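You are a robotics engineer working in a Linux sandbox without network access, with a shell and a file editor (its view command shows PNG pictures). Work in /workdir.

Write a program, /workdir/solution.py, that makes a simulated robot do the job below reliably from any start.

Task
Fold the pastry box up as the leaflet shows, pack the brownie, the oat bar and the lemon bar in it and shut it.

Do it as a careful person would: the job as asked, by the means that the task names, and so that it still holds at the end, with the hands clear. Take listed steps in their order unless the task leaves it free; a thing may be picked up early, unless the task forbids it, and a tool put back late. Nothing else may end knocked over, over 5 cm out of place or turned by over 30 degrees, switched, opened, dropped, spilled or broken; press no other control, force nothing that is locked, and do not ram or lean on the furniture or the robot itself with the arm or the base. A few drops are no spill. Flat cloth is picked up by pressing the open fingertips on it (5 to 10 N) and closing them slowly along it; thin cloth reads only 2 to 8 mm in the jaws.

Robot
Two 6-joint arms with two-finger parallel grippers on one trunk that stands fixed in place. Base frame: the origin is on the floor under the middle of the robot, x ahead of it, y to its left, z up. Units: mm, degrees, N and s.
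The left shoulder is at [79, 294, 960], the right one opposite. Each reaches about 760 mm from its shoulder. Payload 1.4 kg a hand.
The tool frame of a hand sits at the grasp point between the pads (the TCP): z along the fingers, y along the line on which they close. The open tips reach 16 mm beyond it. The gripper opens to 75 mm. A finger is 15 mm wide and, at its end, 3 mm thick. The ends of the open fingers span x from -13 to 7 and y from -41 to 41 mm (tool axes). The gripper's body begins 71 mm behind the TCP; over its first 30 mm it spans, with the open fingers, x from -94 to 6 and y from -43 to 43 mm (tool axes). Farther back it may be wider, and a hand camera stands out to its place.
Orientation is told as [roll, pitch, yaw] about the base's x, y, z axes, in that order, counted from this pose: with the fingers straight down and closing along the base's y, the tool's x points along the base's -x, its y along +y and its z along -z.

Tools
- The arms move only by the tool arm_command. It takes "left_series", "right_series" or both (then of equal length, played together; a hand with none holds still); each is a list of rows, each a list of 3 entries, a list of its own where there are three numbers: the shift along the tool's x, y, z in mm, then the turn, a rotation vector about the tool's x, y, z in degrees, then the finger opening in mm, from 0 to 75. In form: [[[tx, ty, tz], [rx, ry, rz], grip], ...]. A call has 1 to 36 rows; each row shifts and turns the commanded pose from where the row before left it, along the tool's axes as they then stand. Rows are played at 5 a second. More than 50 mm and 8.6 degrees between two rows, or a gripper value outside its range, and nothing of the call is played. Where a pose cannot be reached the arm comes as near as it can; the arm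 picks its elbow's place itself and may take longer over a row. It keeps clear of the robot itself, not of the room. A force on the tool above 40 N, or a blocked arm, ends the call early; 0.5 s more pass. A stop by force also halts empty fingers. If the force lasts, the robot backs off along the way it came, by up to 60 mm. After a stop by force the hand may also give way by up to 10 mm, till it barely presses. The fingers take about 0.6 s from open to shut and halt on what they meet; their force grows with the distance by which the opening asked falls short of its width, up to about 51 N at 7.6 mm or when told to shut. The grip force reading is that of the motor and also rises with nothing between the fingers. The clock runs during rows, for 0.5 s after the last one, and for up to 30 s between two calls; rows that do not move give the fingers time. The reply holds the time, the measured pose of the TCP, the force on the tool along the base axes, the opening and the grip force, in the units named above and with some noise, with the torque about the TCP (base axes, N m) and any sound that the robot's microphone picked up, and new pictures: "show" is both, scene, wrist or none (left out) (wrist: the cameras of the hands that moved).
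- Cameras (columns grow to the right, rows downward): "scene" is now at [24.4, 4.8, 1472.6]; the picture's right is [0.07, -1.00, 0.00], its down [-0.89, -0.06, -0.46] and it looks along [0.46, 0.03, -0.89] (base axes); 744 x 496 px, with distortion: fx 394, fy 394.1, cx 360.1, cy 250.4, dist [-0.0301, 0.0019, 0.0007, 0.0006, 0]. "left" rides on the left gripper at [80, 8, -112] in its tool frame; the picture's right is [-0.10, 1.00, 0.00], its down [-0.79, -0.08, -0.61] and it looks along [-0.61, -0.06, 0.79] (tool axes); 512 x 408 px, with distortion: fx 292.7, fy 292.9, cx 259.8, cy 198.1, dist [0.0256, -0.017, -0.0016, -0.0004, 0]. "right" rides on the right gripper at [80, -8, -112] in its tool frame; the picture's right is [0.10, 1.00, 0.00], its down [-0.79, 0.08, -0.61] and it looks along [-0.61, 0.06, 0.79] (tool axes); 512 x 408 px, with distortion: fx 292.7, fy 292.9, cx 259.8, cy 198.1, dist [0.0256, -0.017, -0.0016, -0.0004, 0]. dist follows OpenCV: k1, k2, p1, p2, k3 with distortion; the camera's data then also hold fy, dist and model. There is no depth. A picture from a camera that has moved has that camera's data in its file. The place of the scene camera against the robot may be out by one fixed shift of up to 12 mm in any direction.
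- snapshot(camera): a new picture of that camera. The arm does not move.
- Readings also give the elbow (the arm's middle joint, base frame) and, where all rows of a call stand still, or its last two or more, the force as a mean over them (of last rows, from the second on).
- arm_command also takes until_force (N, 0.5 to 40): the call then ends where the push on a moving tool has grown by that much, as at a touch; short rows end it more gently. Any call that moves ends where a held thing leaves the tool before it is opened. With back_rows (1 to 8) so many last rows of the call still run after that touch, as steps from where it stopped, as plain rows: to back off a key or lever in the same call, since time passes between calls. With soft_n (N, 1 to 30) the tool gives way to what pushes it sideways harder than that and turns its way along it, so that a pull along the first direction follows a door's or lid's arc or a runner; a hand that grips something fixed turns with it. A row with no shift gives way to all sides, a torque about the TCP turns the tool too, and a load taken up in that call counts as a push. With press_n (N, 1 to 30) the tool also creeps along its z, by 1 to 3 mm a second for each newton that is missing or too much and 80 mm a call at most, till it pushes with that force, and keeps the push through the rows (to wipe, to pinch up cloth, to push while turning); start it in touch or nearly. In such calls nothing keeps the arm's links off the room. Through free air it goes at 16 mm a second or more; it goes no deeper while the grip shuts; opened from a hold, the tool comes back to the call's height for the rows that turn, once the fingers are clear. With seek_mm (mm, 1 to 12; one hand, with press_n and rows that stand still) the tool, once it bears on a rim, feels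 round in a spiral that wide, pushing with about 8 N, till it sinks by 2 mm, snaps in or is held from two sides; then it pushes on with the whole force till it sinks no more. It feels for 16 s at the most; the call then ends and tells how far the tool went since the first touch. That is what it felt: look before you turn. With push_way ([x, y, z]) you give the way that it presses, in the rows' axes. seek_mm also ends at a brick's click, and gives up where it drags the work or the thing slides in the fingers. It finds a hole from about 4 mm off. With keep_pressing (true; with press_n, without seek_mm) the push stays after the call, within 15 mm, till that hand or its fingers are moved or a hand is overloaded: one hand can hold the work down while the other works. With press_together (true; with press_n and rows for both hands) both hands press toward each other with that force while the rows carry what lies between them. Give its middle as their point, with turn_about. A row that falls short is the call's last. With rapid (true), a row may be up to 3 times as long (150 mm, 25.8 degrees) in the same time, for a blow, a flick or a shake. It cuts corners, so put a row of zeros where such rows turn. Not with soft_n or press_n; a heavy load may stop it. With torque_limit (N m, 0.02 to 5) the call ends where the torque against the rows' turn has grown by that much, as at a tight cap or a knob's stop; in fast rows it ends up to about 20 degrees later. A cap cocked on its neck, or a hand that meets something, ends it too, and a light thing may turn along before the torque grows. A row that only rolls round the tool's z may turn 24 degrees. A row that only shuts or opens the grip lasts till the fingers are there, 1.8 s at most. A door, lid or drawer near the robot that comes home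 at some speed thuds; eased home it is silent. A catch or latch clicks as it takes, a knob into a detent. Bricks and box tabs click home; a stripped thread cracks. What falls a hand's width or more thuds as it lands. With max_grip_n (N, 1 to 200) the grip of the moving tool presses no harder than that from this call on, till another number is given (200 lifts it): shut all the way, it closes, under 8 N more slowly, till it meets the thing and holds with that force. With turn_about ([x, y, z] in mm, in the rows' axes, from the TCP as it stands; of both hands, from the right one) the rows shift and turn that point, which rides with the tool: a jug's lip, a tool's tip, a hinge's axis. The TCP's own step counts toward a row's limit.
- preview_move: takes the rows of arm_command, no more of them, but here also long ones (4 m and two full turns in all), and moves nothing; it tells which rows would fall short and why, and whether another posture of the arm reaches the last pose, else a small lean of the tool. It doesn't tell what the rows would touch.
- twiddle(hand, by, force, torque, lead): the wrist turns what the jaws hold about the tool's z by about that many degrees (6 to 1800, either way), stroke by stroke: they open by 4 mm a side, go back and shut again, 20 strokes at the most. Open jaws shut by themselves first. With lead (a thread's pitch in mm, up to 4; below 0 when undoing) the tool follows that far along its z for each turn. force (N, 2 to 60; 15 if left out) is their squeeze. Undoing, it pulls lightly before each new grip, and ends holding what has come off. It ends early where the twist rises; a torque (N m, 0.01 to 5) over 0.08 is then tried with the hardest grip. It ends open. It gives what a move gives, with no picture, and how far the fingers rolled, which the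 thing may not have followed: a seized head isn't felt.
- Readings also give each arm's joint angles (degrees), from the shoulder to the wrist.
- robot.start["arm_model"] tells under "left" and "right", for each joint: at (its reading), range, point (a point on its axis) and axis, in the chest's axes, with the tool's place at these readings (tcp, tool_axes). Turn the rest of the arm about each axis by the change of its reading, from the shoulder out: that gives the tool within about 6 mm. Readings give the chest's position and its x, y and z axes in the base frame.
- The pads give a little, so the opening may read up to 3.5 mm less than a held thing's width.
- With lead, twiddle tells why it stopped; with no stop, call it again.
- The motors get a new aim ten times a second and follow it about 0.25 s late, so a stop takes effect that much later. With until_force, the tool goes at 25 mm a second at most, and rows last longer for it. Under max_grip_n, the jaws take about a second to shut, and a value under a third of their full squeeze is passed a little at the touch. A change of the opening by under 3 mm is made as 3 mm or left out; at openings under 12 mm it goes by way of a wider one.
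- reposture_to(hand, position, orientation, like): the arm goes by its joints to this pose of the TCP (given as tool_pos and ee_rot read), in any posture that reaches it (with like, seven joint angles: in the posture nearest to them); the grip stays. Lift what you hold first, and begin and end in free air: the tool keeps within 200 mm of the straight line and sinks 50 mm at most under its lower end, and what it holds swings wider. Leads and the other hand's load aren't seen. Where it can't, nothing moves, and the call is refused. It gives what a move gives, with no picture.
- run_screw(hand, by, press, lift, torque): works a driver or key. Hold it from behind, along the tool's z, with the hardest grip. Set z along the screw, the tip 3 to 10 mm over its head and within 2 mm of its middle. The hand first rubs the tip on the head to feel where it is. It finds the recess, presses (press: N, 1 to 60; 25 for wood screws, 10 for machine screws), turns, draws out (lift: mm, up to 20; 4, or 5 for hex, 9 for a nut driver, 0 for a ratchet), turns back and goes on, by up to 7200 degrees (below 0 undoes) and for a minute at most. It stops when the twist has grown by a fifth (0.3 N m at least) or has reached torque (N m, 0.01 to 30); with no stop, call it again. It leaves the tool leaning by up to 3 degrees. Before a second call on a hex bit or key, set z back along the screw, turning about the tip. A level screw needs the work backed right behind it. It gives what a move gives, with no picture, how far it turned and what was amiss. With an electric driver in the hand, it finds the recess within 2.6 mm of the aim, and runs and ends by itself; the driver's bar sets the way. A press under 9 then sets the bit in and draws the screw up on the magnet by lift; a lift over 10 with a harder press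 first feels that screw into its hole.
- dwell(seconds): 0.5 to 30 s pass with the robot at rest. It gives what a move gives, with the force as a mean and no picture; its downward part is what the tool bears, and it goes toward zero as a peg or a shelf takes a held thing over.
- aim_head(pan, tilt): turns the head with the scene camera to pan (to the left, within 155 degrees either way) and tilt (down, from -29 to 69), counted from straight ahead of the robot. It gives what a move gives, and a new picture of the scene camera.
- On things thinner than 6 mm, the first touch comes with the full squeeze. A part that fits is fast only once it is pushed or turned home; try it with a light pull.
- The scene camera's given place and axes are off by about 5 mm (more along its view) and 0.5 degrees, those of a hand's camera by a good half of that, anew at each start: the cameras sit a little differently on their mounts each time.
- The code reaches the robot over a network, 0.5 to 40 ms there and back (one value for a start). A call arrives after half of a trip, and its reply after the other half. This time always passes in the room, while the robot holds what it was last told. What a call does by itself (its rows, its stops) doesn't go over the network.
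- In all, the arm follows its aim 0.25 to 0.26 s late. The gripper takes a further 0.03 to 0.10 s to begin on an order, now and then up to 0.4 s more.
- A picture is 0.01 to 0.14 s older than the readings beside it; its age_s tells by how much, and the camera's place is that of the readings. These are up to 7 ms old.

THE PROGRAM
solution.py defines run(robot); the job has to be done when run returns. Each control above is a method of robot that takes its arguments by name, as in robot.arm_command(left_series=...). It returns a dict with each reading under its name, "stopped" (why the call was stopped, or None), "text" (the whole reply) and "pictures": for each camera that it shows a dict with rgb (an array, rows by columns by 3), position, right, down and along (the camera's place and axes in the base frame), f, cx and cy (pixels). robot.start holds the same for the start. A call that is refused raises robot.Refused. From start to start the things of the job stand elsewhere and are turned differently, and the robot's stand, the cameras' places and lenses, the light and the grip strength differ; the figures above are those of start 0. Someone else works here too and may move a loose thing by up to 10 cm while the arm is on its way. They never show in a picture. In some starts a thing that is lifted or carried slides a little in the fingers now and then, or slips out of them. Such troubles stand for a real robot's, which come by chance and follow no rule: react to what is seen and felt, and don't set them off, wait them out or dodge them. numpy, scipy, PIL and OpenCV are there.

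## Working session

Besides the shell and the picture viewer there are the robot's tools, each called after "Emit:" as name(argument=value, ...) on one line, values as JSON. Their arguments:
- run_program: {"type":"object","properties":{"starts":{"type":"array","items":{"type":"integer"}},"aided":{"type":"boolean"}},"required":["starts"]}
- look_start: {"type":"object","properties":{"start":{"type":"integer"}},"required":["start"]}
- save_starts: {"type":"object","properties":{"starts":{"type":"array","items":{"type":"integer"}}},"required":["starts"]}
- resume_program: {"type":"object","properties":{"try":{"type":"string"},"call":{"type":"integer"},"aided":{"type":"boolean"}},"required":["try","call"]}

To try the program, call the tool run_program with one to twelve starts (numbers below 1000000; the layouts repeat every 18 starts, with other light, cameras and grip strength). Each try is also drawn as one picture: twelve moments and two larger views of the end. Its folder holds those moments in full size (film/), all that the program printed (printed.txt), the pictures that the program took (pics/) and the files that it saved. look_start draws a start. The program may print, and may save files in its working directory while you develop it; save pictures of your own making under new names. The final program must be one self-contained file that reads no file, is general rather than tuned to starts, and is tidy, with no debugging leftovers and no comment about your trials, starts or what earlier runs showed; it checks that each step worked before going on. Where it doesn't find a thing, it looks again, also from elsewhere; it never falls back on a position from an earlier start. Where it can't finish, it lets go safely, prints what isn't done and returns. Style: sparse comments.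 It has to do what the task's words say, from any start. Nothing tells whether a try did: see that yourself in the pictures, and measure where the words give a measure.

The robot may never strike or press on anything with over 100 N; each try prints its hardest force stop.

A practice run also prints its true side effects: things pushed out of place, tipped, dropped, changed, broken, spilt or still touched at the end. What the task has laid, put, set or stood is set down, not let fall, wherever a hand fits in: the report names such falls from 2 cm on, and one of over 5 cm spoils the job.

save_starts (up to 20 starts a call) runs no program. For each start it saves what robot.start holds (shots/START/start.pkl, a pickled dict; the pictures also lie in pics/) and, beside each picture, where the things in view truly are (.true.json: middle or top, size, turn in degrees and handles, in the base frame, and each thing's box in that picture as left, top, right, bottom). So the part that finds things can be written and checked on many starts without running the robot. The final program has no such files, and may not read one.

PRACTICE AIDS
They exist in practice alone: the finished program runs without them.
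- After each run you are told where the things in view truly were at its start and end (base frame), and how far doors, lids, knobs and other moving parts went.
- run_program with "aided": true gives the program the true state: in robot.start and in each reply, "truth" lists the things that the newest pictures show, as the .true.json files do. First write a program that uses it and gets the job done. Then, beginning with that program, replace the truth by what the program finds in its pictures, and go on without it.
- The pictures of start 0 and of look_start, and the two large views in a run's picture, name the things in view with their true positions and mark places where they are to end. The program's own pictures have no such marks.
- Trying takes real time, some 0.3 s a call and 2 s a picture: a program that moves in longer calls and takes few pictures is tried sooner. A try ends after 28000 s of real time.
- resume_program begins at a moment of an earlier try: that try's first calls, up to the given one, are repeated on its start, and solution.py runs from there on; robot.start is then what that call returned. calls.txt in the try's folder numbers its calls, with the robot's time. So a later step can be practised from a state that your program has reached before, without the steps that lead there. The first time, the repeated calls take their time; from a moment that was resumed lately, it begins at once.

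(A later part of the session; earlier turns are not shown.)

```bash
cd /workdir && cat src/h_plan.py src/i_tray.py
```

```text
# ---------------------------------------------------------------- choosing how and where to work

def jaws(inner, lean, opening, flip, skew=0):
    """In a crease's frame: a hand across it with the inner fingertip at inner, leaning in over the base."""
    return frame(inner) @ turn(X, lean) @ move(0, opening / 2, 0) @ attitude(90 + 90 * flip) @ turn(Y, skew) @ frame(-TIP)


def inner_tip(opening, flip):
    return TIP + vec(0, flip * (opening / 2 + 1.5), 0)


def by_faces(x, y, way, flip, skew=0):
    """In a panel's frame: a hand that holds it by its faces, the fingers pointing that way."""
    return move(x, y, 0) @ turn(Z, way) @ turn(Y, 90) @ turn(Z, 90 * flip) @ turn(Y, skew) @ frame(-TIP)


def ramp(force, rows, more=0):
    return np.minimum(np.arange(1, rows + more + 1) / rows, 1)[:, None] * force


SLANTS = np.array([(0, 0), (0, 50), (0, -50), (15, 0), (15, 45), (15, -45), (30, 0), (42, 0)], float)


def finger_on(side, P, slant):
    """Shut fingers with their toe on P; slant holds their pitch and how far the hand is swung off the arm's line."""
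    return tip_at(P, heading(side, P) + slant[..., 1], slant[..., 0], point=TOE)


class Step:
    """Something that one hand does to the box. Each of its options has a cost and a few telling poses in the box frame.

    With spots, the other hand has to hold the box down on one of them.
    """
    spots = None

    def sketch(self, options, cost, poses, openings, angles, touch):
        self.options, self.cost, self.poses, self.openings = options, np.ravel(cost), poses, np.array(openings, float)
        self.shape, self.touch = angles, touch


class Planner(Surveyor):
    """Picks hands, options and the box's place for the steps, and moves the box there."""

    def rate(self, step, boxes, breadth=1):
        """For each place of the box: the margin of the best choice, its cost, hand and option, and the holder's pose."""
        each, choices, places = np.arange(len(boxes)), [], boxes[:, None, None]
        room = np.minimum(CHEST.distance(apply(boxes, surface(step.after))).min(-1) - 4, ROOMY)
        for side in SIDE:
            margins = self.margin(side, places @ step.poses, step.openings, places, step.shape, step.touch).min(-1)
            margins = np.minimum(margins, room[:, None])
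            for option in np.argsort(step.cost - margins - 50 * (margins > 0))[:, :1 if step.spots is None else breadth].T:
                margin, cost, hold = margins[each, option], step.cost[option], np.zeros_like(boxes)
                live = margin > 0
                if step.spots is not None and live.any():
                    busy = self.hands[side].spheres(boxes[live, None] @ step.poses[option[live]], step.openings)
                    gap, price, hold[live] = self.holder(OTHER[side], step, boxes[live], busy)
                    margin[live], cost[live] = np.minimum(margin[live], gap), cost[live] + price
                choices.append((margin, cost, np.full(len(boxes), side), option, hold))
        best = np.argmax([margin - cost + 50 * (margin > 0) for margin, cost, *_ in choices], 0)
        return [np.array(column)[best, each] for column in zip(*choices)]

    def holder(self, side, step, boxes, busy):
        """The best finger to hold each box with while the other arm takes up the busy spheres: margin, cost and pose."""
        T = finger_on(side, apply(boxes, step.spots)[:, :, None], SLANTS).reshape(len(boxes), -1, 4, 4)
        cost = (norm(step.spots - step.spots[0])[:, None] / 40 + SLANTS[:, 0] / 15).ravel()
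        margin = self.margin(side, back_off(T[:, :, None], (0, 25)), 0, boxes[:, None, None], step.before).min(-1)
        i, j = np.nonzero(margin > 0)
        S = self.hands[side].spheres(T[i, j], 0)
        for k in range(busy.shape[1]):
            margin[i, j] = np.minimum(margin[i, j], arm_gap(S, busy[i, k]) - ARMS_APART)
        best = np.arange(len(boxes)), (np.minimum(margin, ROOMY) - cost + 50 * (margin > 0)).argmax(1)
        return margin[best], cost[best[1]], T[best]

    def box_margin(self, boxes, angles):
        """How well the box keeps on the table and clear of the other things."""
        P = apply(boxes, surface(angles))
        inland = apply(inv(self.table), apply(boxes, vec(0, (0, 80), 0)))[..., 1].min(-1)
        return np.min([self.room_gap(P, 0) - 8, self.cake_gap(P, 0) - 10, CHEST.distance(P).min(-1) - 12, inland - 35], 0)

    def best_place(self, tests):
        """The place for the box that passes the first test and as many of the next as may be."""
        rng = np.random.default_rng(1)
        x = rng.uniform((230, -200, -25), (560, 260, 85), (5000, 3))
        boxes = join(self.box, on_table(*x.T))
        least = np.minimum(self.box_margin(boxes, self.angles) + 8, ROOMY)
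        liking = rng.uniform(0, 3, len(boxes)) + 6 * (np.arange(len(boxes)) == 0)
        for passed, (test, count) in enumerate(tests):
            order = np.argsort(-least - liking)[:(least > 8).sum()]
            margins = np.zeros(0)
            while len(margins) < len(order) and (margins > 15).sum() < count:
                margins = np.r_[margins, test(boxes[order[len(margins):len(margins) + 60]])]
            if not (margins > (8 if passed else 3)).any():
                break
            order = order[:len(margins)]
            boxes, least, liking = boxes[order], np.minimum(least[order], margins), liking[order]
        else:
            passed += 1
        self.note('place', passed, len(tests), least.max(), (least > 8).sum(), boxes[(least + liking).argmax()])
        if not passed:
            raise Failed('found no place to work on the box')
        return boxes[(least + liking).argmax()]

    def box_way(self, goal, margin):
        """Poses for the box on its way to the goal, 5 mm apart."""
        def travel(d):
            return norm(d * (1, 1, 4))

        start = vec(*origin(self.box)[:2], yaw_of(self.box))
        end = vec(*origin(goal)[:2], start[2] + wrap(yaw_of(goal) - start[2]))
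        way, margins = self.find_way(start, end, lambda x: margin(on_table(*np.moveaxis(x, -1, 0))), travel, vec(30, 30, 10))
        return join(self.box, on_table(*self.paced(way, margins, travel, 5).T))

    def slide(self, goal):
        """Drags the box toward the goal with a fingertip of each hand, as far as they reach."""
        boxes = self.box_way(goal, lambda T: self.box_margin(T, self.angles))
        flat = lattice((-125, -60, 0, 60, 125), (-190, -125, -60, 0, 60, 125, 190, 250, 310), CARD)
        eye = vec(0, 50, 1e5)
        flat = flat[abs(card_distance(eye, unit(flat - eye), self.angles) - norm(flat - eye)) < 0.5]
        while len(boxes) > 1:
            keys = boxes[np.linspace(0, len(boxes) - 1, 6).astype(int)]
            picks = []
            for side in SIDE:
                T = finger_on(side, np.swapaxes(apply(keys, flat), 0, 1)[:, None], SLANTS[:, None])
                margin = np.minimum(self.margin(side, T, 0, keys, self.angles).min(-1), 15) - SLANTS[:, 0] / 12
                spot = np.flatnonzero(margin.max(1) > 2)
                slant = margin[spot].argmax(1)
                picks.append((flat[spot], SLANTS[slant], margin[spot, slant], self.hands[side].spheres(T[spot, slant], 0)))
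            (a, _, room_a, arm_a), (b, _, room_b, arm_b) = picks
            if len(a) and len(b):
                room = np.minimum(np.minimum(room_a[:, None], room_b), arm_gap(arm_a[:, None], arm_b).min(-1) - ARMS_APART)
                score = room + np.minimum(norm(a[:, None] - b), 300) / 20 - 100 * (room < 2)
                if score.max() > 0:
                    break
            boxes = boxes[:len(boxes) * 2 // 3]
        else:
            raise Failed('found no hold to slide the box by')
        paths = {}
        for side, (spots, slants, _, _), i in zip(SIDE, picks, np.unravel_index(score.argmax(), score.shape)):
            paths[side] = finger_on(side, apply(boxes, spots[i]), slants[i])
        self.note('slide', len(boxes), boxes[-1], room.flat[score.argmax()])
        for side in SIDE:
            self.stand_aside(side, avoid=self.hands[OTHER[side]].spheres(paths[OTHER[side]][:1], 0))
        for side in SIDE:
            self.hold(side, paths[side][0], 9)
        for side, path in paths.items():
            way = unit(np.gradient(apply(path, TOE), axis=0) + 1e-9)
            paths[side] = join(self.hands[side].leaning(path, 4.5 * way - 9 * Z, TOE), path[-1], up(6) @ path[-1])
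        self.box = boxes[-1]
        self.play(paths)
        for side in SIDE:
            self.busy.discard(side)
            self.withdraw(side, 30)
        self.observe()

    def approach(self, side, T, opening, distance=30, check=True):
        """Flies a hand to a place behind T, makes sure that the box is still there, and goes in along the fingers."""
        self.fly(side, back_off(T, distance), opening)
        if check:
            self.make_sure()
        self.busy.add(side)
        self.go(side, back_off(T, [d for d in (70, 55, 42, 30, 20, 13, 8, 4, 1.5, 0) if d < distance]))

    def hold(self, side, T, force):
        self.approach(side, T, 0, 25, check=False)
        self.go(side, T, force=ramp(-force * Z, 5, 1), point=TOE)

    def let_go(self, side):
        self.go(side, up(vec(2, 8)) @ self.pose(side))
        self.withdraw(side, 22)
        self.busy.discard(side)

    def place_for(self, steps):
        """Slides the box until the first step can be done, and as many of the next as may be."""
        tests = [(lambda boxes, step=step: self.rate(step, boxes)[0], 250 if step.spots is None else 25) for step in steps]
        goal = self.best_place(tests)
        for _ in range(4):
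            distance, angle = apart(self.box, goal)
            if distance < 20 and angle < 6 and self.rate(steps[0], self.box[None], 3)[0] > 2:
                return
            self.slide(goal)
        raise Failed('could not slide the box into reach')

    def take(self, steps):
        """Does the first of the steps."""
        step = steps[0]
        if self.rate(step, self.box[None], 3)[0] <= 0:
            self.place_for(steps)
        (margin,), _, (side,), (option,), (hold,) = self.rate(step, self.box[None], 3)
        self.note(type(step).__name__, step.name, side, step.options[option], margin)
        other = OTHER[side]
        if step.spots is None:
            self.stand_aside(other, avoid=self.hands[side].spheres(self.box @ step.poses[option], step.openings))
        else:
            self.stand_aside(side, avoid=self.hands[other].spheres(hold, 0))
            self.hold(other, hold, 18)
        loose = step.do(self, side, *step.options[option])
        self.busy.discard(side)
        views = [self.look(side)]
        if step.spots is not None:
            self.let_go(other)
        self.observe(loose, views)
# ---------------------------------------------------------------- folding the tray
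# Card springs back: a crease keeps about 0.63 of what it was bent beyond its first 11 degrees.

def kept(angle):
    return max(0.63 * (angle - 11), 0)


def on_panel(along, angle, r, n=0):
    """In a crease's frame: the point r out on its panel and n over it."""
    return vec(along, r * cosd(angle) - n * sind(angle), r * sind(angle) + n * cosd(angle))


SIDES = ('far side', 'near side')
EARS = ('far front ear', 'near front ear', 'far back ear', 'near back ear')
WIDTH = {'far side': 55.3, 'near side': 55.3, 'inner': 53.5}
SPAN = {'far side': 60, 'near side': 60, 'inner': 20}


class Pinch(Step):
    """Takes a lying panel between crease and edge and rolls it up as far as the grip lasts."""

    def __init__(self, angles, name):
        self.name, self.start, self.crease = name, angles.get(name, 0), hinge(angles, name)
        self.after = {**angles, name: 65}
        options = combinations(np.linspace(-SPAN[name], SPAN[name], 5), (1, -1), (40, 48, 58))
        along, flip, top = options.T[..., None]
        lean = top * (0, 0, 0.5, 1)
        self.sketch(options, abs(along) / 20 + (58 - top) / 2, back_off(self.pose(along, flip, lean, 62), (30, 0, 0, 0)), 62,
                    {**angles, name: self.start + lean}, with_children([name]))

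    def pose(self, along, flip, lean, opening):
        return self.crease @ jaws(on_panel(along, lean, 1, CARD / 2), lean - np.degrees(2.7 / opening), opening, flip)

    def do(self, job, side, along, flip, top):
        width, press = WIDTH[self.name] * cosd(self.start) - 1, -22 * Z

        def pose(lean, opening=width):
            return job.box @ self.pose(along, flip, lean, opening)

        job.approach(side, pose(0, width + 7), width + 7)
        job.go(side, pose(0, width + 7), force=ramp(press, 5, 2))
        job.go(side, pose(0, width + vec(4, 0, 0, 0, 0, 0)), width - 7, press, max_grip_n=14)
        lean, top, rate = 0, min(top, round(67 - self.start)), 0.25 if self.start < 10 else 0.5
        while lean < top and job.squeeze(side) > 2.5:
            leans = np.arange(lean, min(top, lean + 4) + 0.01, rate)[1:] if lean else np.arange(1.0, 8)
            job.go(side, pose(leans), force=press, point=TIP + (inner_tip(width, flip) - TIP) * np.minimum(leans / 3, 1)[:, None])
            lean = leans[-1]
        held = job.squeeze(side) > 2.5
        job.note('pinched', lean, held, job.opening(side))
        job.angles[self.name] = max(self.start, kept(self.start + lean - (0 if held else 4)))
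        if held:
            job.wait(4)
            leans = np.arange(lean, 0.45 * lean, -3)
            job.go(side, pose(leans), force=press, point=inner_tip(width, flip))
            lean = leans[-1]
        job.go(side, up(vec(0, 3, 3, 3, 3)) @ pose(lean), [width - 7] * 2 + [width + 10])
        job.withdraw(side, 35)
        return {self.name: 6}


def squeeze_pose(crease, along, flip, opening):
    return crease @ jaws(vec(along, -1.5, CARD / 2), 0, opening, flip)


def squeeze_up(job, side, name, along, flip):
    """Shuts the jaws on a propped panel, which stands it upright between them."""
    crease = job.box @ hinge(job.angles, name)
    wide = min(71, WIDTH[name] * cosd(job.angles[name]) + 9)
    job.approach(side, squeeze_pose(crease, along, flip, wide), wide + 3, 30 + 25 * sind(job.angles[name]))
    job.go(side, squeeze_pose(crease, along, flip, wide), force=ramp(-12 * Z, 3), point=inner_tip(wide, flip))
    openings = np.r_[np.linspace(wide, 3, int(wide / 3.2) + 2), 3, 3]
    job.go(side, squeeze_pose(crease, along, flip, openings), openings, -12 * Z, inner_tip(openings, flip), max_grip_n=30)
    job.note('squeezed', job.opening(side))
    if job.opening(side) > 12:
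        job.angles[name] = min(job.angles[name], 15)
        raise Failed(f'the {name} did not stand up')


def clamp(job, side, T, name):
    job.go(side, T, [0] * 4, max_grip_n=200)
    job.note('clamped', job.opening(side))
    if not 0.8 < job.opening(side) < 7:
        raise Failed(f'missed the {name}')


class Fold(Step):
    """Takes a propped side by its faces and bends it well past upright."""
    TOP = 152

    def __init__(self, angles, name):
        self.name, self.crease, self.after = name, hinge(angles, name), {**angles, name: 90}
        options = combinations(np.linspace(-60, 60, 5), (1, -1), (0, -12, 12, -24, 24, -36, 36))
        along, flip, skew = options.T[..., None]
        poses = join(back_off(squeeze_pose(self.crease, along, flip, vec(64, 64, 3)), (40, 0, 0)),
                     back_off(self.pose(along, flip, skew, vec(88, 120, self.TOP)), (50, 0, 0)))
        self.sketch(options, abs(along) / 20 + abs(skew) / 4, poses, (64, 64, 3, 30, 3, 3),
                    {**angles, name: vec(35, 35, 90, 88, 120, self.TOP)}, with_children([name]))

    def pose(self, along, flip, skew, angle, r=15):
        return self.crease @ turn(X, angle) @ by_faces(along, r, -90, flip, skew)

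    def do(self, job, side, along, flip, skew):
        def pose(angle):
            return job.box @ self.pose(along, flip, skew, angle)

        squeeze_up(job, side, self.name, along, flip)
        job.angles[self.name] = kept(90)
        job.go(side, job.box @ self.pose(along, flip, skew * np.r_[0, 0, np.linspace(0, 1, 7)], 90, np.r_[3, 8, [15] * 7]), 6)
        clamp(job, side, pose(90), self.name)
        angles = np.linspace(90, self.TOP, 16)
        job.go(side, pose(angles), force=-Z * (1 + (angles[:, None] - 90) / 20))
        job.wait(8)
        job.go(side, pose(np.linspace(self.TOP, 88, 12)))
        job.angles[self.name] = 84
        job.set_grip(side, 30)
        job.withdraw(side, 52)
        return {self.name: 6}


def outward(name):
    """Along a flap's crease, +1 or -1: toward an ear's top or a wing's front end."""
    return np.sign(PANELS[name].outline[:, 0].mean())


class Ear(Step):
    """Takes an ear by its faces from above and turns it in, in two strokes if the wrist can't do it in one."""
    spots = lattice((0, -50, 50), (30, -20, 70, -65, 125, -125, 185, 240), CARD)

    def __init__(self, angles, name):
        self.name, self.before, self.side = name, dict(angles), PANELS[name].parent
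        self.start, self.after = angles.get(name, 0), {**angles, name: 83}
        options = combinations((1, -1), (0, 12, -12, 24, -24), (142, 130) if self.start > 20 else (142, 130, 110, 90, 70), (0, 14))
        flip, skew, top, lead = options.T[..., None]
        turned = self.start + lead + (top - self.start - lead) * (0, 0, 0.5, 1)
        self.sketch(options, abs(skew) / 4 + (142 - top) / 4 + 6 * (top < 130) + lead / 3,
                    back_off(self.pose(flip, skew, turned), (30, 0, 0, 0)), (34, 34, 3, 3), self.folds(turned), [name, self.side])

    def folds(self, angle):
        lean = self.before[self.side]
        return {**self.before, self.name: angle, self.side: np.interp(angle - self.start, (0, 20), (lean, min(lean, 83)))}

    def pose(self, flip, skew, angle):
        s = outward(self.name)
        return unfold(self.folds(angle))[self.name] @ by_faces(39 * s, 34, 90 + 90 * s, flip, skew)

    def do(self, job, side, flip, skew, top, lead):
        angles = np.linspace(self.start + lead, top, int((top - self.start) / 6) + 2)
        path = job.box @ self.pose(flip, skew, angles)
        job.approach(side, path[0], 36)
        clamp(job, side, path[0], self.name)
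        job.go(side, path)
        job.wait(8)
        job.note('turned', job.opening(side))
        job.angles[self.name] = max(kept(top), self.start)
        job.go(side, path[angles > kept(top) - 4][::-1])
        job.set_grip(side, 24)
        job.withdraw(side, 32)
        return {self.name: 8}


FRONT = turn(Z, 180)
LOCKED = {'front': 90, 'top': 90, 'inner': 90, **dict.fromkeys(SIDES + EARS, 90)}


class Front(Step):
    """Raises the front wall, turns the inner wall over the ears and presses its tabs home with the palm."""
    name = 'front'
    spots = lattice((0, -40, 40), (50, 65, 30), CARD)
    PALM = vec(-94, 0, -64)
    # The inner fingertip's distance from the base's middle and its height, then lean, opening, skew and rows.
    SWEEP = np.array([(190, 78, 0, 45, 0, 0), (100, 88, 0, 45, 0, 11), (80, 86, -12, 58, 0, 5), (66, 78, -25, 58, 0, 5),
                      (60, 66, -25, 48, 0, 5), (58, 56, -18, 43, 0, 5), (57, 49, -12.4, 42, 0, 5), (60, 38, -9, 38.5, 5, 7),
                      (66, 30, -3.6, 32, 14, 7), (72, 26, 0, 26, 22, 7)])

    def __init__(self, angles):
        self.before = self.after = dict(angles)
        flip = vec(1, -1)[:, None]
        poses = join(squeeze_pose(hinge({}, 'inner'), 0, flip, vec(60)), self.lifting(flip, vec(90)),
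                     self.sweeping(flip, *self.SWEEP[[0, 3, 9], :5].T))
        shape = {**angles, 'front': vec(0, 90, 41, 90, 90), 'top': vec(0, 0, 0, 20, 80), 'inner': vec(35, 0, 32, 60, 95)}
        self.sketch(flip, (0, 0), poses, (60, 3, 45, 58, 26), shape, ['front', 'top', 'inner', *EARS[:2]])

    def lifting(self, flip, angle, r=35):
        return unfold({'front': angle, 'top': (90 - angle) / 2, 'inner': (90 - angle) / 2})['inner'] @ by_faces(0, r, -90, flip)

    def sweeping(self, flip, y, z, lean, opening, skew):
        return FRONT @ jaws(vec(45 * flip, y, z), lean, opening, flip, skew)

    def do(self, job, side, flip):
        if job.angles.get('front', 0) < 20:
            self.lift(job, side, flip)
        *keys, opening, skew = through(self.SWEEP[:, :5], self.SWEEP[1:, 5].astype(int))
        path = job.box @ self.sweeping(flip, *keys, opening, skew)
        job.fly(side, path[0], opening[0])
        job.go(side, path, opening, ramp(job.box[:3, :3] @ vec(0, 1.5, -2), 12, len(path) - 12))
        job.angles.update(front=51, top=31, inner=70)
        job.heard = ''

        def press(*keys):
            force, opening = through(keys, 8)
            poses = job.box @ self.sweeping(flip, 98.3 - np.maximum(opening, 9.5), 24, 0, np.maximum(opening, 9.5), 22)
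            job.go(side, poses, opening, -force[:, None] * Z, self.PALM)
            job.note('pressed', keys[-1], job.opening(side), job.heard)

        press((0, 26), (14, 26), (20, 26), (26, 26))
        job.wait(5)
        press((26, 26), (20, 18), (20, 12), (20, 6))
        press((20, 6), (24, 14), (30, 14))
        for _ in range(3):
            press((30, 14), (30, 6), (30, 14))
            if job.heard.count('click') >= 2:
                break
        press((30, 14), (0, 14), (0, 24))
        if job.heard.count('click') >= 2:
            job.angles.update(LOCKED)
        job.go(side, up(vec(5, 15, 30, 45)) @ job.hands[side].aim)
        return {} if job.angles['inner'] == 90 else {'front': 15}

    def lift(self, job, side, flip):
        squeeze_up(job, side, 'inner', 0, flip)
        job.go(side, job.box @ self.lifting(flip, 0, vec(3, 8, 15, 25, 35)), 6)
        clamp(job, side, job.box @ self.lifting(flip, 0), 'inner wall')
        angles = np.linspace(0, 90, 21)
        pull = 2.5 * vec(0, sind(angles), cosd(angles)) * np.minimum(angles / 20, 1)[:, None]
        job.go(side, job.box @ self.lifting(flip, angles), force=pull @ job.box[:3, :3].T)
        job.wait(6)
        job.go(side, job.box @ self.lifting(flip, np.linspace(90, 45, 9)))
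        job.angles.update(front=41, top=0, inner=32)
        job.set_grip(side, 40)
        job.withdraw(side, 35)


def tray_steps(angles):
    """The steps that remain until the front wall is locked."""
    angles, steps = dict(angles), []
    for name in SIDES:
        if angles.get(name, 0) < 25:
            steps.append(Pinch(angles, name))
        if angles.get(name, 0) < 72:
            steps.append(Fold(angles, name))
            angles[name] = 84
    if angles.get('inner', 0) < 25 and angles.get('front', 0) < 20:
        steps.append(Pinch(angles, 'inner'))
        angles['inner'] = 33
    for name in EARS:
        if angles.get(name, 0) < 65:
            steps.append(Ear(angles, name))
            angles[name] = 83
    return steps + [Front(angles)] if angles['inner'] != 90 else steps
```

```bash
cd /workdir && cat dev.py fake.py ed.py build.py t2.py t3.py t5.py mklay.py; cat solution.py | head -50
```

```text
# development wrapper: call counter, truth, checkpoints
import sys,pickle,os,time
sys.path.insert(0,'/workdir')
import core
from core import *
np.set_printoptions(precision=1,suppress=True,linewidth=200)
class Counted:
    def __init__(s,robot,n=0): s.r=robot; s.n=n; s.start=robot.start; s.Refused=robot.Refused; s.truth={}; s.fresh=[]; s.take(robot.start)
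    def take(s,r):
        for t in r.get('truth') or []: s.truth[t['name'].replace('pastry box ','')]=t
        if r.get('truth'): s.fresh=[t['name'].replace('pastry box ','') for t in r['truth']]
    def __getattr__(s,k):
        f=getattr(s.r,k)
        def g(**a):
            s.n+=1; r=f(**a); s.take(r)
            if k=='reposture_to': print('  [%d] RESYNC'%s.n,a['hand'])
            for k2 in r:
                if not k2.startswith(('left','right','chest','head pan','time','text','pictures','truth','stop','taken')) or (k2=='stopped' and r[k2]): print('  [%d]'%s.n,k2,str(r[k2])[:110])
            for l in r['text'].split('\n'):
                if l.split(':')[0] not in r and 'joints allow' not in l and l.strip(): print('  [%d] TEXT'%s.n,l[:200])
            return r
        return g
def fmt(w):
    if isinstance(w,np.ndarray) and w.shape==(4,4): return '(%.1f %.1f %.0f y%.1f)'%(*origin(w)-(0,0,740),yaw_of(w))
    if isinstance(w,dict): return '{'+' '.join(f'{k}={fmt(v)}' for k,v in w.items())+'}'
    return '%.1f'%w if isinstance(w,(float,np.floating)) else str(w)
def note(s,*w): print('[%d]'%s.robot.n,*map(fmt,w),flush=True)
core.Surveyor.note=note
def save(name,J):
    r,rd=J.robot,J.reading; J.robot=None; J.reading={k:v for k,v in rd.items() if k!='pictures'}
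    pickle.dump((r.n,J.__dict__,r.truth),open(name+'.pkl','wb')); J.robot,J.reading=r,rd; print('CHECKPOINT',name,'call',r.n)
def load(path,robot,cls=None):
    n,d,truth=pickle.load(open(f'/workdir/runs/{path}.pkl','rb')); cls=cls or getattr(core,'Job',Surveyor); J=cls.__new__(cls); J.__dict__.update(d); J.robot=Counted(robot,n); J.robot.truth={**truth,**J.robot.truth}; return J
def quiet(J): J.robot.aim_head(pan=150,tilt=-25)
# kinematic stand-in for the robot: checks planning and reach on all layouts
import sys,pickle,time,core
from core import *
import dev
from dev import fmt
class Fake:
    class Refused(Exception): pass
    def __init__(s):
        s.start=pickle.load(open('/workdir/shots/0/start.pkl','rb')); s.r=dict(s.start); s.T={k:read_pose(s.start,k) for k in SIDE}; s.n=0; s.rows=0; s.put('left',tip_at(vec(250,380,950),15)); s.put('right',tip_at(vec(200,-170,950),43)); s.start=dict(s.r)
    def put(s,k,T):
        s.T[k]=T; s.r[k+'_tool_pos']=origin(T); s.r[k+'_ee_rot']=Rotation.from_matrix((T@DOWN)[:3,:3]).as_euler('xyz',degrees=True); s.r['stopped']=None
    def arm_command(s,**a):
        s.n+=1
        for k in SIDE:
            for t,r,g in a.get(k+'_series',[]):
                s.put(k,s.T[k]@nudge(np.r_[t,r])); s.r[k+'_opening']=max(g,2.5); s.r[k+'_gripper_force']=10; s.rows+=1
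                sl=slack(joints_for(k,s.T[k]))
                if sl<0: print('   !! limit',k,round(sl,1),joints_for(k,s.T[k]))
        s.r['heard']='click, click'; return dict(s.r)
    def dwell(s,seconds): s.n+=1; return dict(s.r)
def make(layout,cls,verbose=True):
    L=pickle.load(open('/workdir/layouts.pkl','rb'))[layout]
    class F(cls):
        def observe(s,loose=None,views=()): s.clear_view(apply(s.box,surface(s.angles,60)))
        def make_sure(s): pass
        def look(s,c): return None
        def note(s,*w):
            if verbose and w[0] not in ('pinched','squeezed','clamped','turned','pressed'): print(' ',*map(fmt,w),flush=True)
    J=F(Fake()); J.box,J.table,J.leaflet,J.cakes=L['box'],L['table'],L['leaflet'],dict(L['cakes']); J.blocks=furniture(J.table)+[leaflet_block(J.leaflet)]; J.eye=frame((24,5,1472))
    for h in J.hands.values(): h.lens=np.eye(4)
    return J
def sub(f,a,b,n=1):
    f='/workdir/src/'+{'a':'a_math','b':'b_arm','c':'c_box','d':'d_view','e':'e_find','f':'f_rig','g':'g_survey','h':'h_plan','i':'i_tray','j':'j_lid','k':'k_pack','l':'l_run'}.get(f,f)+'.py'
    s=open(f).read(); assert a in s,(f,a[:70]); open(f,'w').write(s.replace(a,b,n))
def between(f,a,b,new):
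    f='/workdir/src/'+{'a':'a_math','b':'b_arm','c':'c_box','d':'d_view','e':'e_find','f':'f_rig','g':'g_survey','h':'h_plan','i':'i_tray','j':'j_lid','k':'k_pack','l':'l_run'}.get(f,f)+'.py'
    s=open(f).read(); i=s.index(a); j=s.index(b,i) if b else len(s); open(f,'w').write(s[:i]+new+s[j:])
import glob,sys
src='\n\n'.join(open(f).read() for f in sorted(glob.glob('/workdir/src/*.py')))
open('/workdir/core.py','w').write(src)
if len(sys.argv)>1: open('/workdir/solution.py','w').write(src)
from fake import *
for lay in map(int,sys.argv[1:]):
    J=make(lay,Planner); t=time.time(); print('layout',lay,fmt(J.box))
    try:
        J.place_for(tray_steps({}))
        for _ in range(20):
            steps=tray_steps(J.angles)
            if not steps: break
            J.take(steps)
    except Failed as e: print('FAILED',e)
    print('time',round(time.time()-t),'calls',J.robot.n,'rows',J.robot.rows)
from fake import *
J=make(int(sys.argv[1]),Planner)
J.cakes={}
if len(sys.argv)>2: J.box=on_table(*map(float,sys.argv[2:5]))
print(J.box_margin(J.box[None],{}))
for st in tray_steps({}):
    t=time.time(); m,c,side,o,h=J.rate(st,J.box[None],3); print(type(st).__name__,st.name,m,side,st.options[o],round(time.time()-t,2))
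    if m<8:
        for side in SIDE:
            M=J.margin(side,J.box@st.poses,st.openings,J.box,st.shape,st.touch); i=np.argsort(-M.min(1))[:2]; print('    ',side,st.options[i].tolist(),M[i].round().tolist())
from fake import *
for lay in map(int,sys.argv[1:]):
    J=make(lay,Planner); J.cakes={}; rng=np.random.default_rng(1); x=rng.uniform((290,-160,-25),(500,240,85),(5000,3)); B=on_table(*x.T)
    ok=J.box_margin(B,{})>0; x,B=x[ok][:250],B[ok][:250]; print('layout',lay,'free',ok.sum()); M=[]
    for st in tray_steps({}):
        t=time.time(); m=np.concatenate([J.rate(st,B[i:i+50])[0] for i in range(0,len(B),50)]); M.append(m); g=m>8
        print('  %-5s %-15s %3d'%(type(st).__name__,st.name,g.sum()),g.any() and (np.percentile(x[g],[5,50,95],axis=0).T.round().astype(int).tolist()),round(time.time()-t,1))
    M=np.array(M)
    for name,idx in (('sides',[0,1,2,3]),('ears+front',[5,6,7,8,9]),('all',range(10))):
        m=M[list(idx)].min(0); print('  ',name,(m>8).sum(),m.max().round(),x[m.argmax()].round())
from off import *
L={}
for s in range(18):
    vs,tr=shot(s); b=tr['pastry box']; box=on_table(*b['centre'][:2],b['yaw'])
    if s in (1,2,6): vs,_=shot(s+18)
    plan=Plan(vs); table,grey=find_table(plan,box); leaf=find_leaflet(plan,origin(vs[0].T),table,grey)
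    for f in glob.glob(f'shots/{s}/pics/*.true.json'): tr.update({x['name']:x for x in json.load(open(f))['things']})
    tr.update(_ if s in (1,2,6) else {})
    lt=tr.get('box leaflet')
    cakes={k:on_table(*tr[k]['centre'][:2],tr[k]['yaw']) for k in CAKES if k in tr}
    L[s]=dict(box=box,table=table,leaflet=leaf,cakes=cakes); I=inv(table)
    f=lambda T:'(%4.0f %3.0f %4.0f)'%(*origin(I@T)[:2],yaw_of(I@T))
    print(s,'table(%.0f %.0f %.0f)'%(*origin(table)[:2],yaw_of(table)),'box',f(box),'leaf',f(leaf),lt and f(on_table(*lt['centre'][:2],lt['yaw'])),*[k[0]+f(T) for k,T in cakes.items()])
pickle.dump(L,open('layouts.pkl','wb'))
import sys; sys.path.insert(0,'/workdir')
from dev import *
def run(robot):
    J=Surveyor(Counted(robot)); rng=np.random.default_rng(1); out=[]
    for h in J.hands.values(): h.adopt(-Hand.USUAL)
    def preview(side,Ts):
        way=join(J.hands[side].command,*Ts); rows=[[list(d[:3]),list(d[3:]),30.] for d in twist(inv(way[:-1])@way[1:])]
        return robot.preview_move(**{side+'_series':rows})
    def cands(side,n,lo,hi):
        p=rng.uniform(lo,hi,(n,3)); T=tip_at(p,heading(side,p)+rng.uniform(-110,110,n),rng.uniform(-35,70,n),rng.uniform(-62,62,n))
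        q=joints_for(side,T); ok=slack(q)>8; return T[ok],q[ok]
    try:
        J.fly('left',tip_at(vec(250,380,950),15),30); J.fly('right',tip_at(vec(260,-330,1000),20),30)
        for what in ('chest','hand'):
            side='left' if what=='chest' else 'right'
            if what=='hand': J.fly('left',tip_at(vec(380,90,880),-40,15),0)
            T,q=cands(side,60000,(185,0,745),(420,380,860)) if what=='chest' else cands(side,60000,(300,-120,790),(520,140,930))
            S=arm_spheres(side,q,30); cg=(CHEST.distance(S[:,:-3])-RADII[:-3]); O=J.spheres(OTHER[side])
            g=cg.min(1) if what=='chest' else arm_gap(S,O)
            keep=(g>-12)&(g<45)&(arm_gap(S,O)>100) if what=='chest' else (g>0)&(g<65)&(cg.min(1)>60)
            n=0
            for t,qq,gg,c in zip(T[keep],q[keep],g[keep],cg[keep]):
                pre=(move(70,0,110) if what=='chest' else move(-20,-130,40))@t
                if slack(joints_for(side,pre))<5: continue
                q0=joints_for(side,J.hands[side].command); mid=skeleton(side,q0+np.linspace(0,1,7)[1:,None]*(joints_for(side,pre)-q0))[0]
                r=preview(side,[mid,line(pre,t,25)]); out.append((what,gg,int(c.argmin()),t,6+len(line(pre,t,25)),{k:v for k,v in r.items() if k!='pictures'})); n+=1
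                if n>=130: break
    finally:
        pickle.dump(out,open('probe.pkl','wb')); quiet(J)
```

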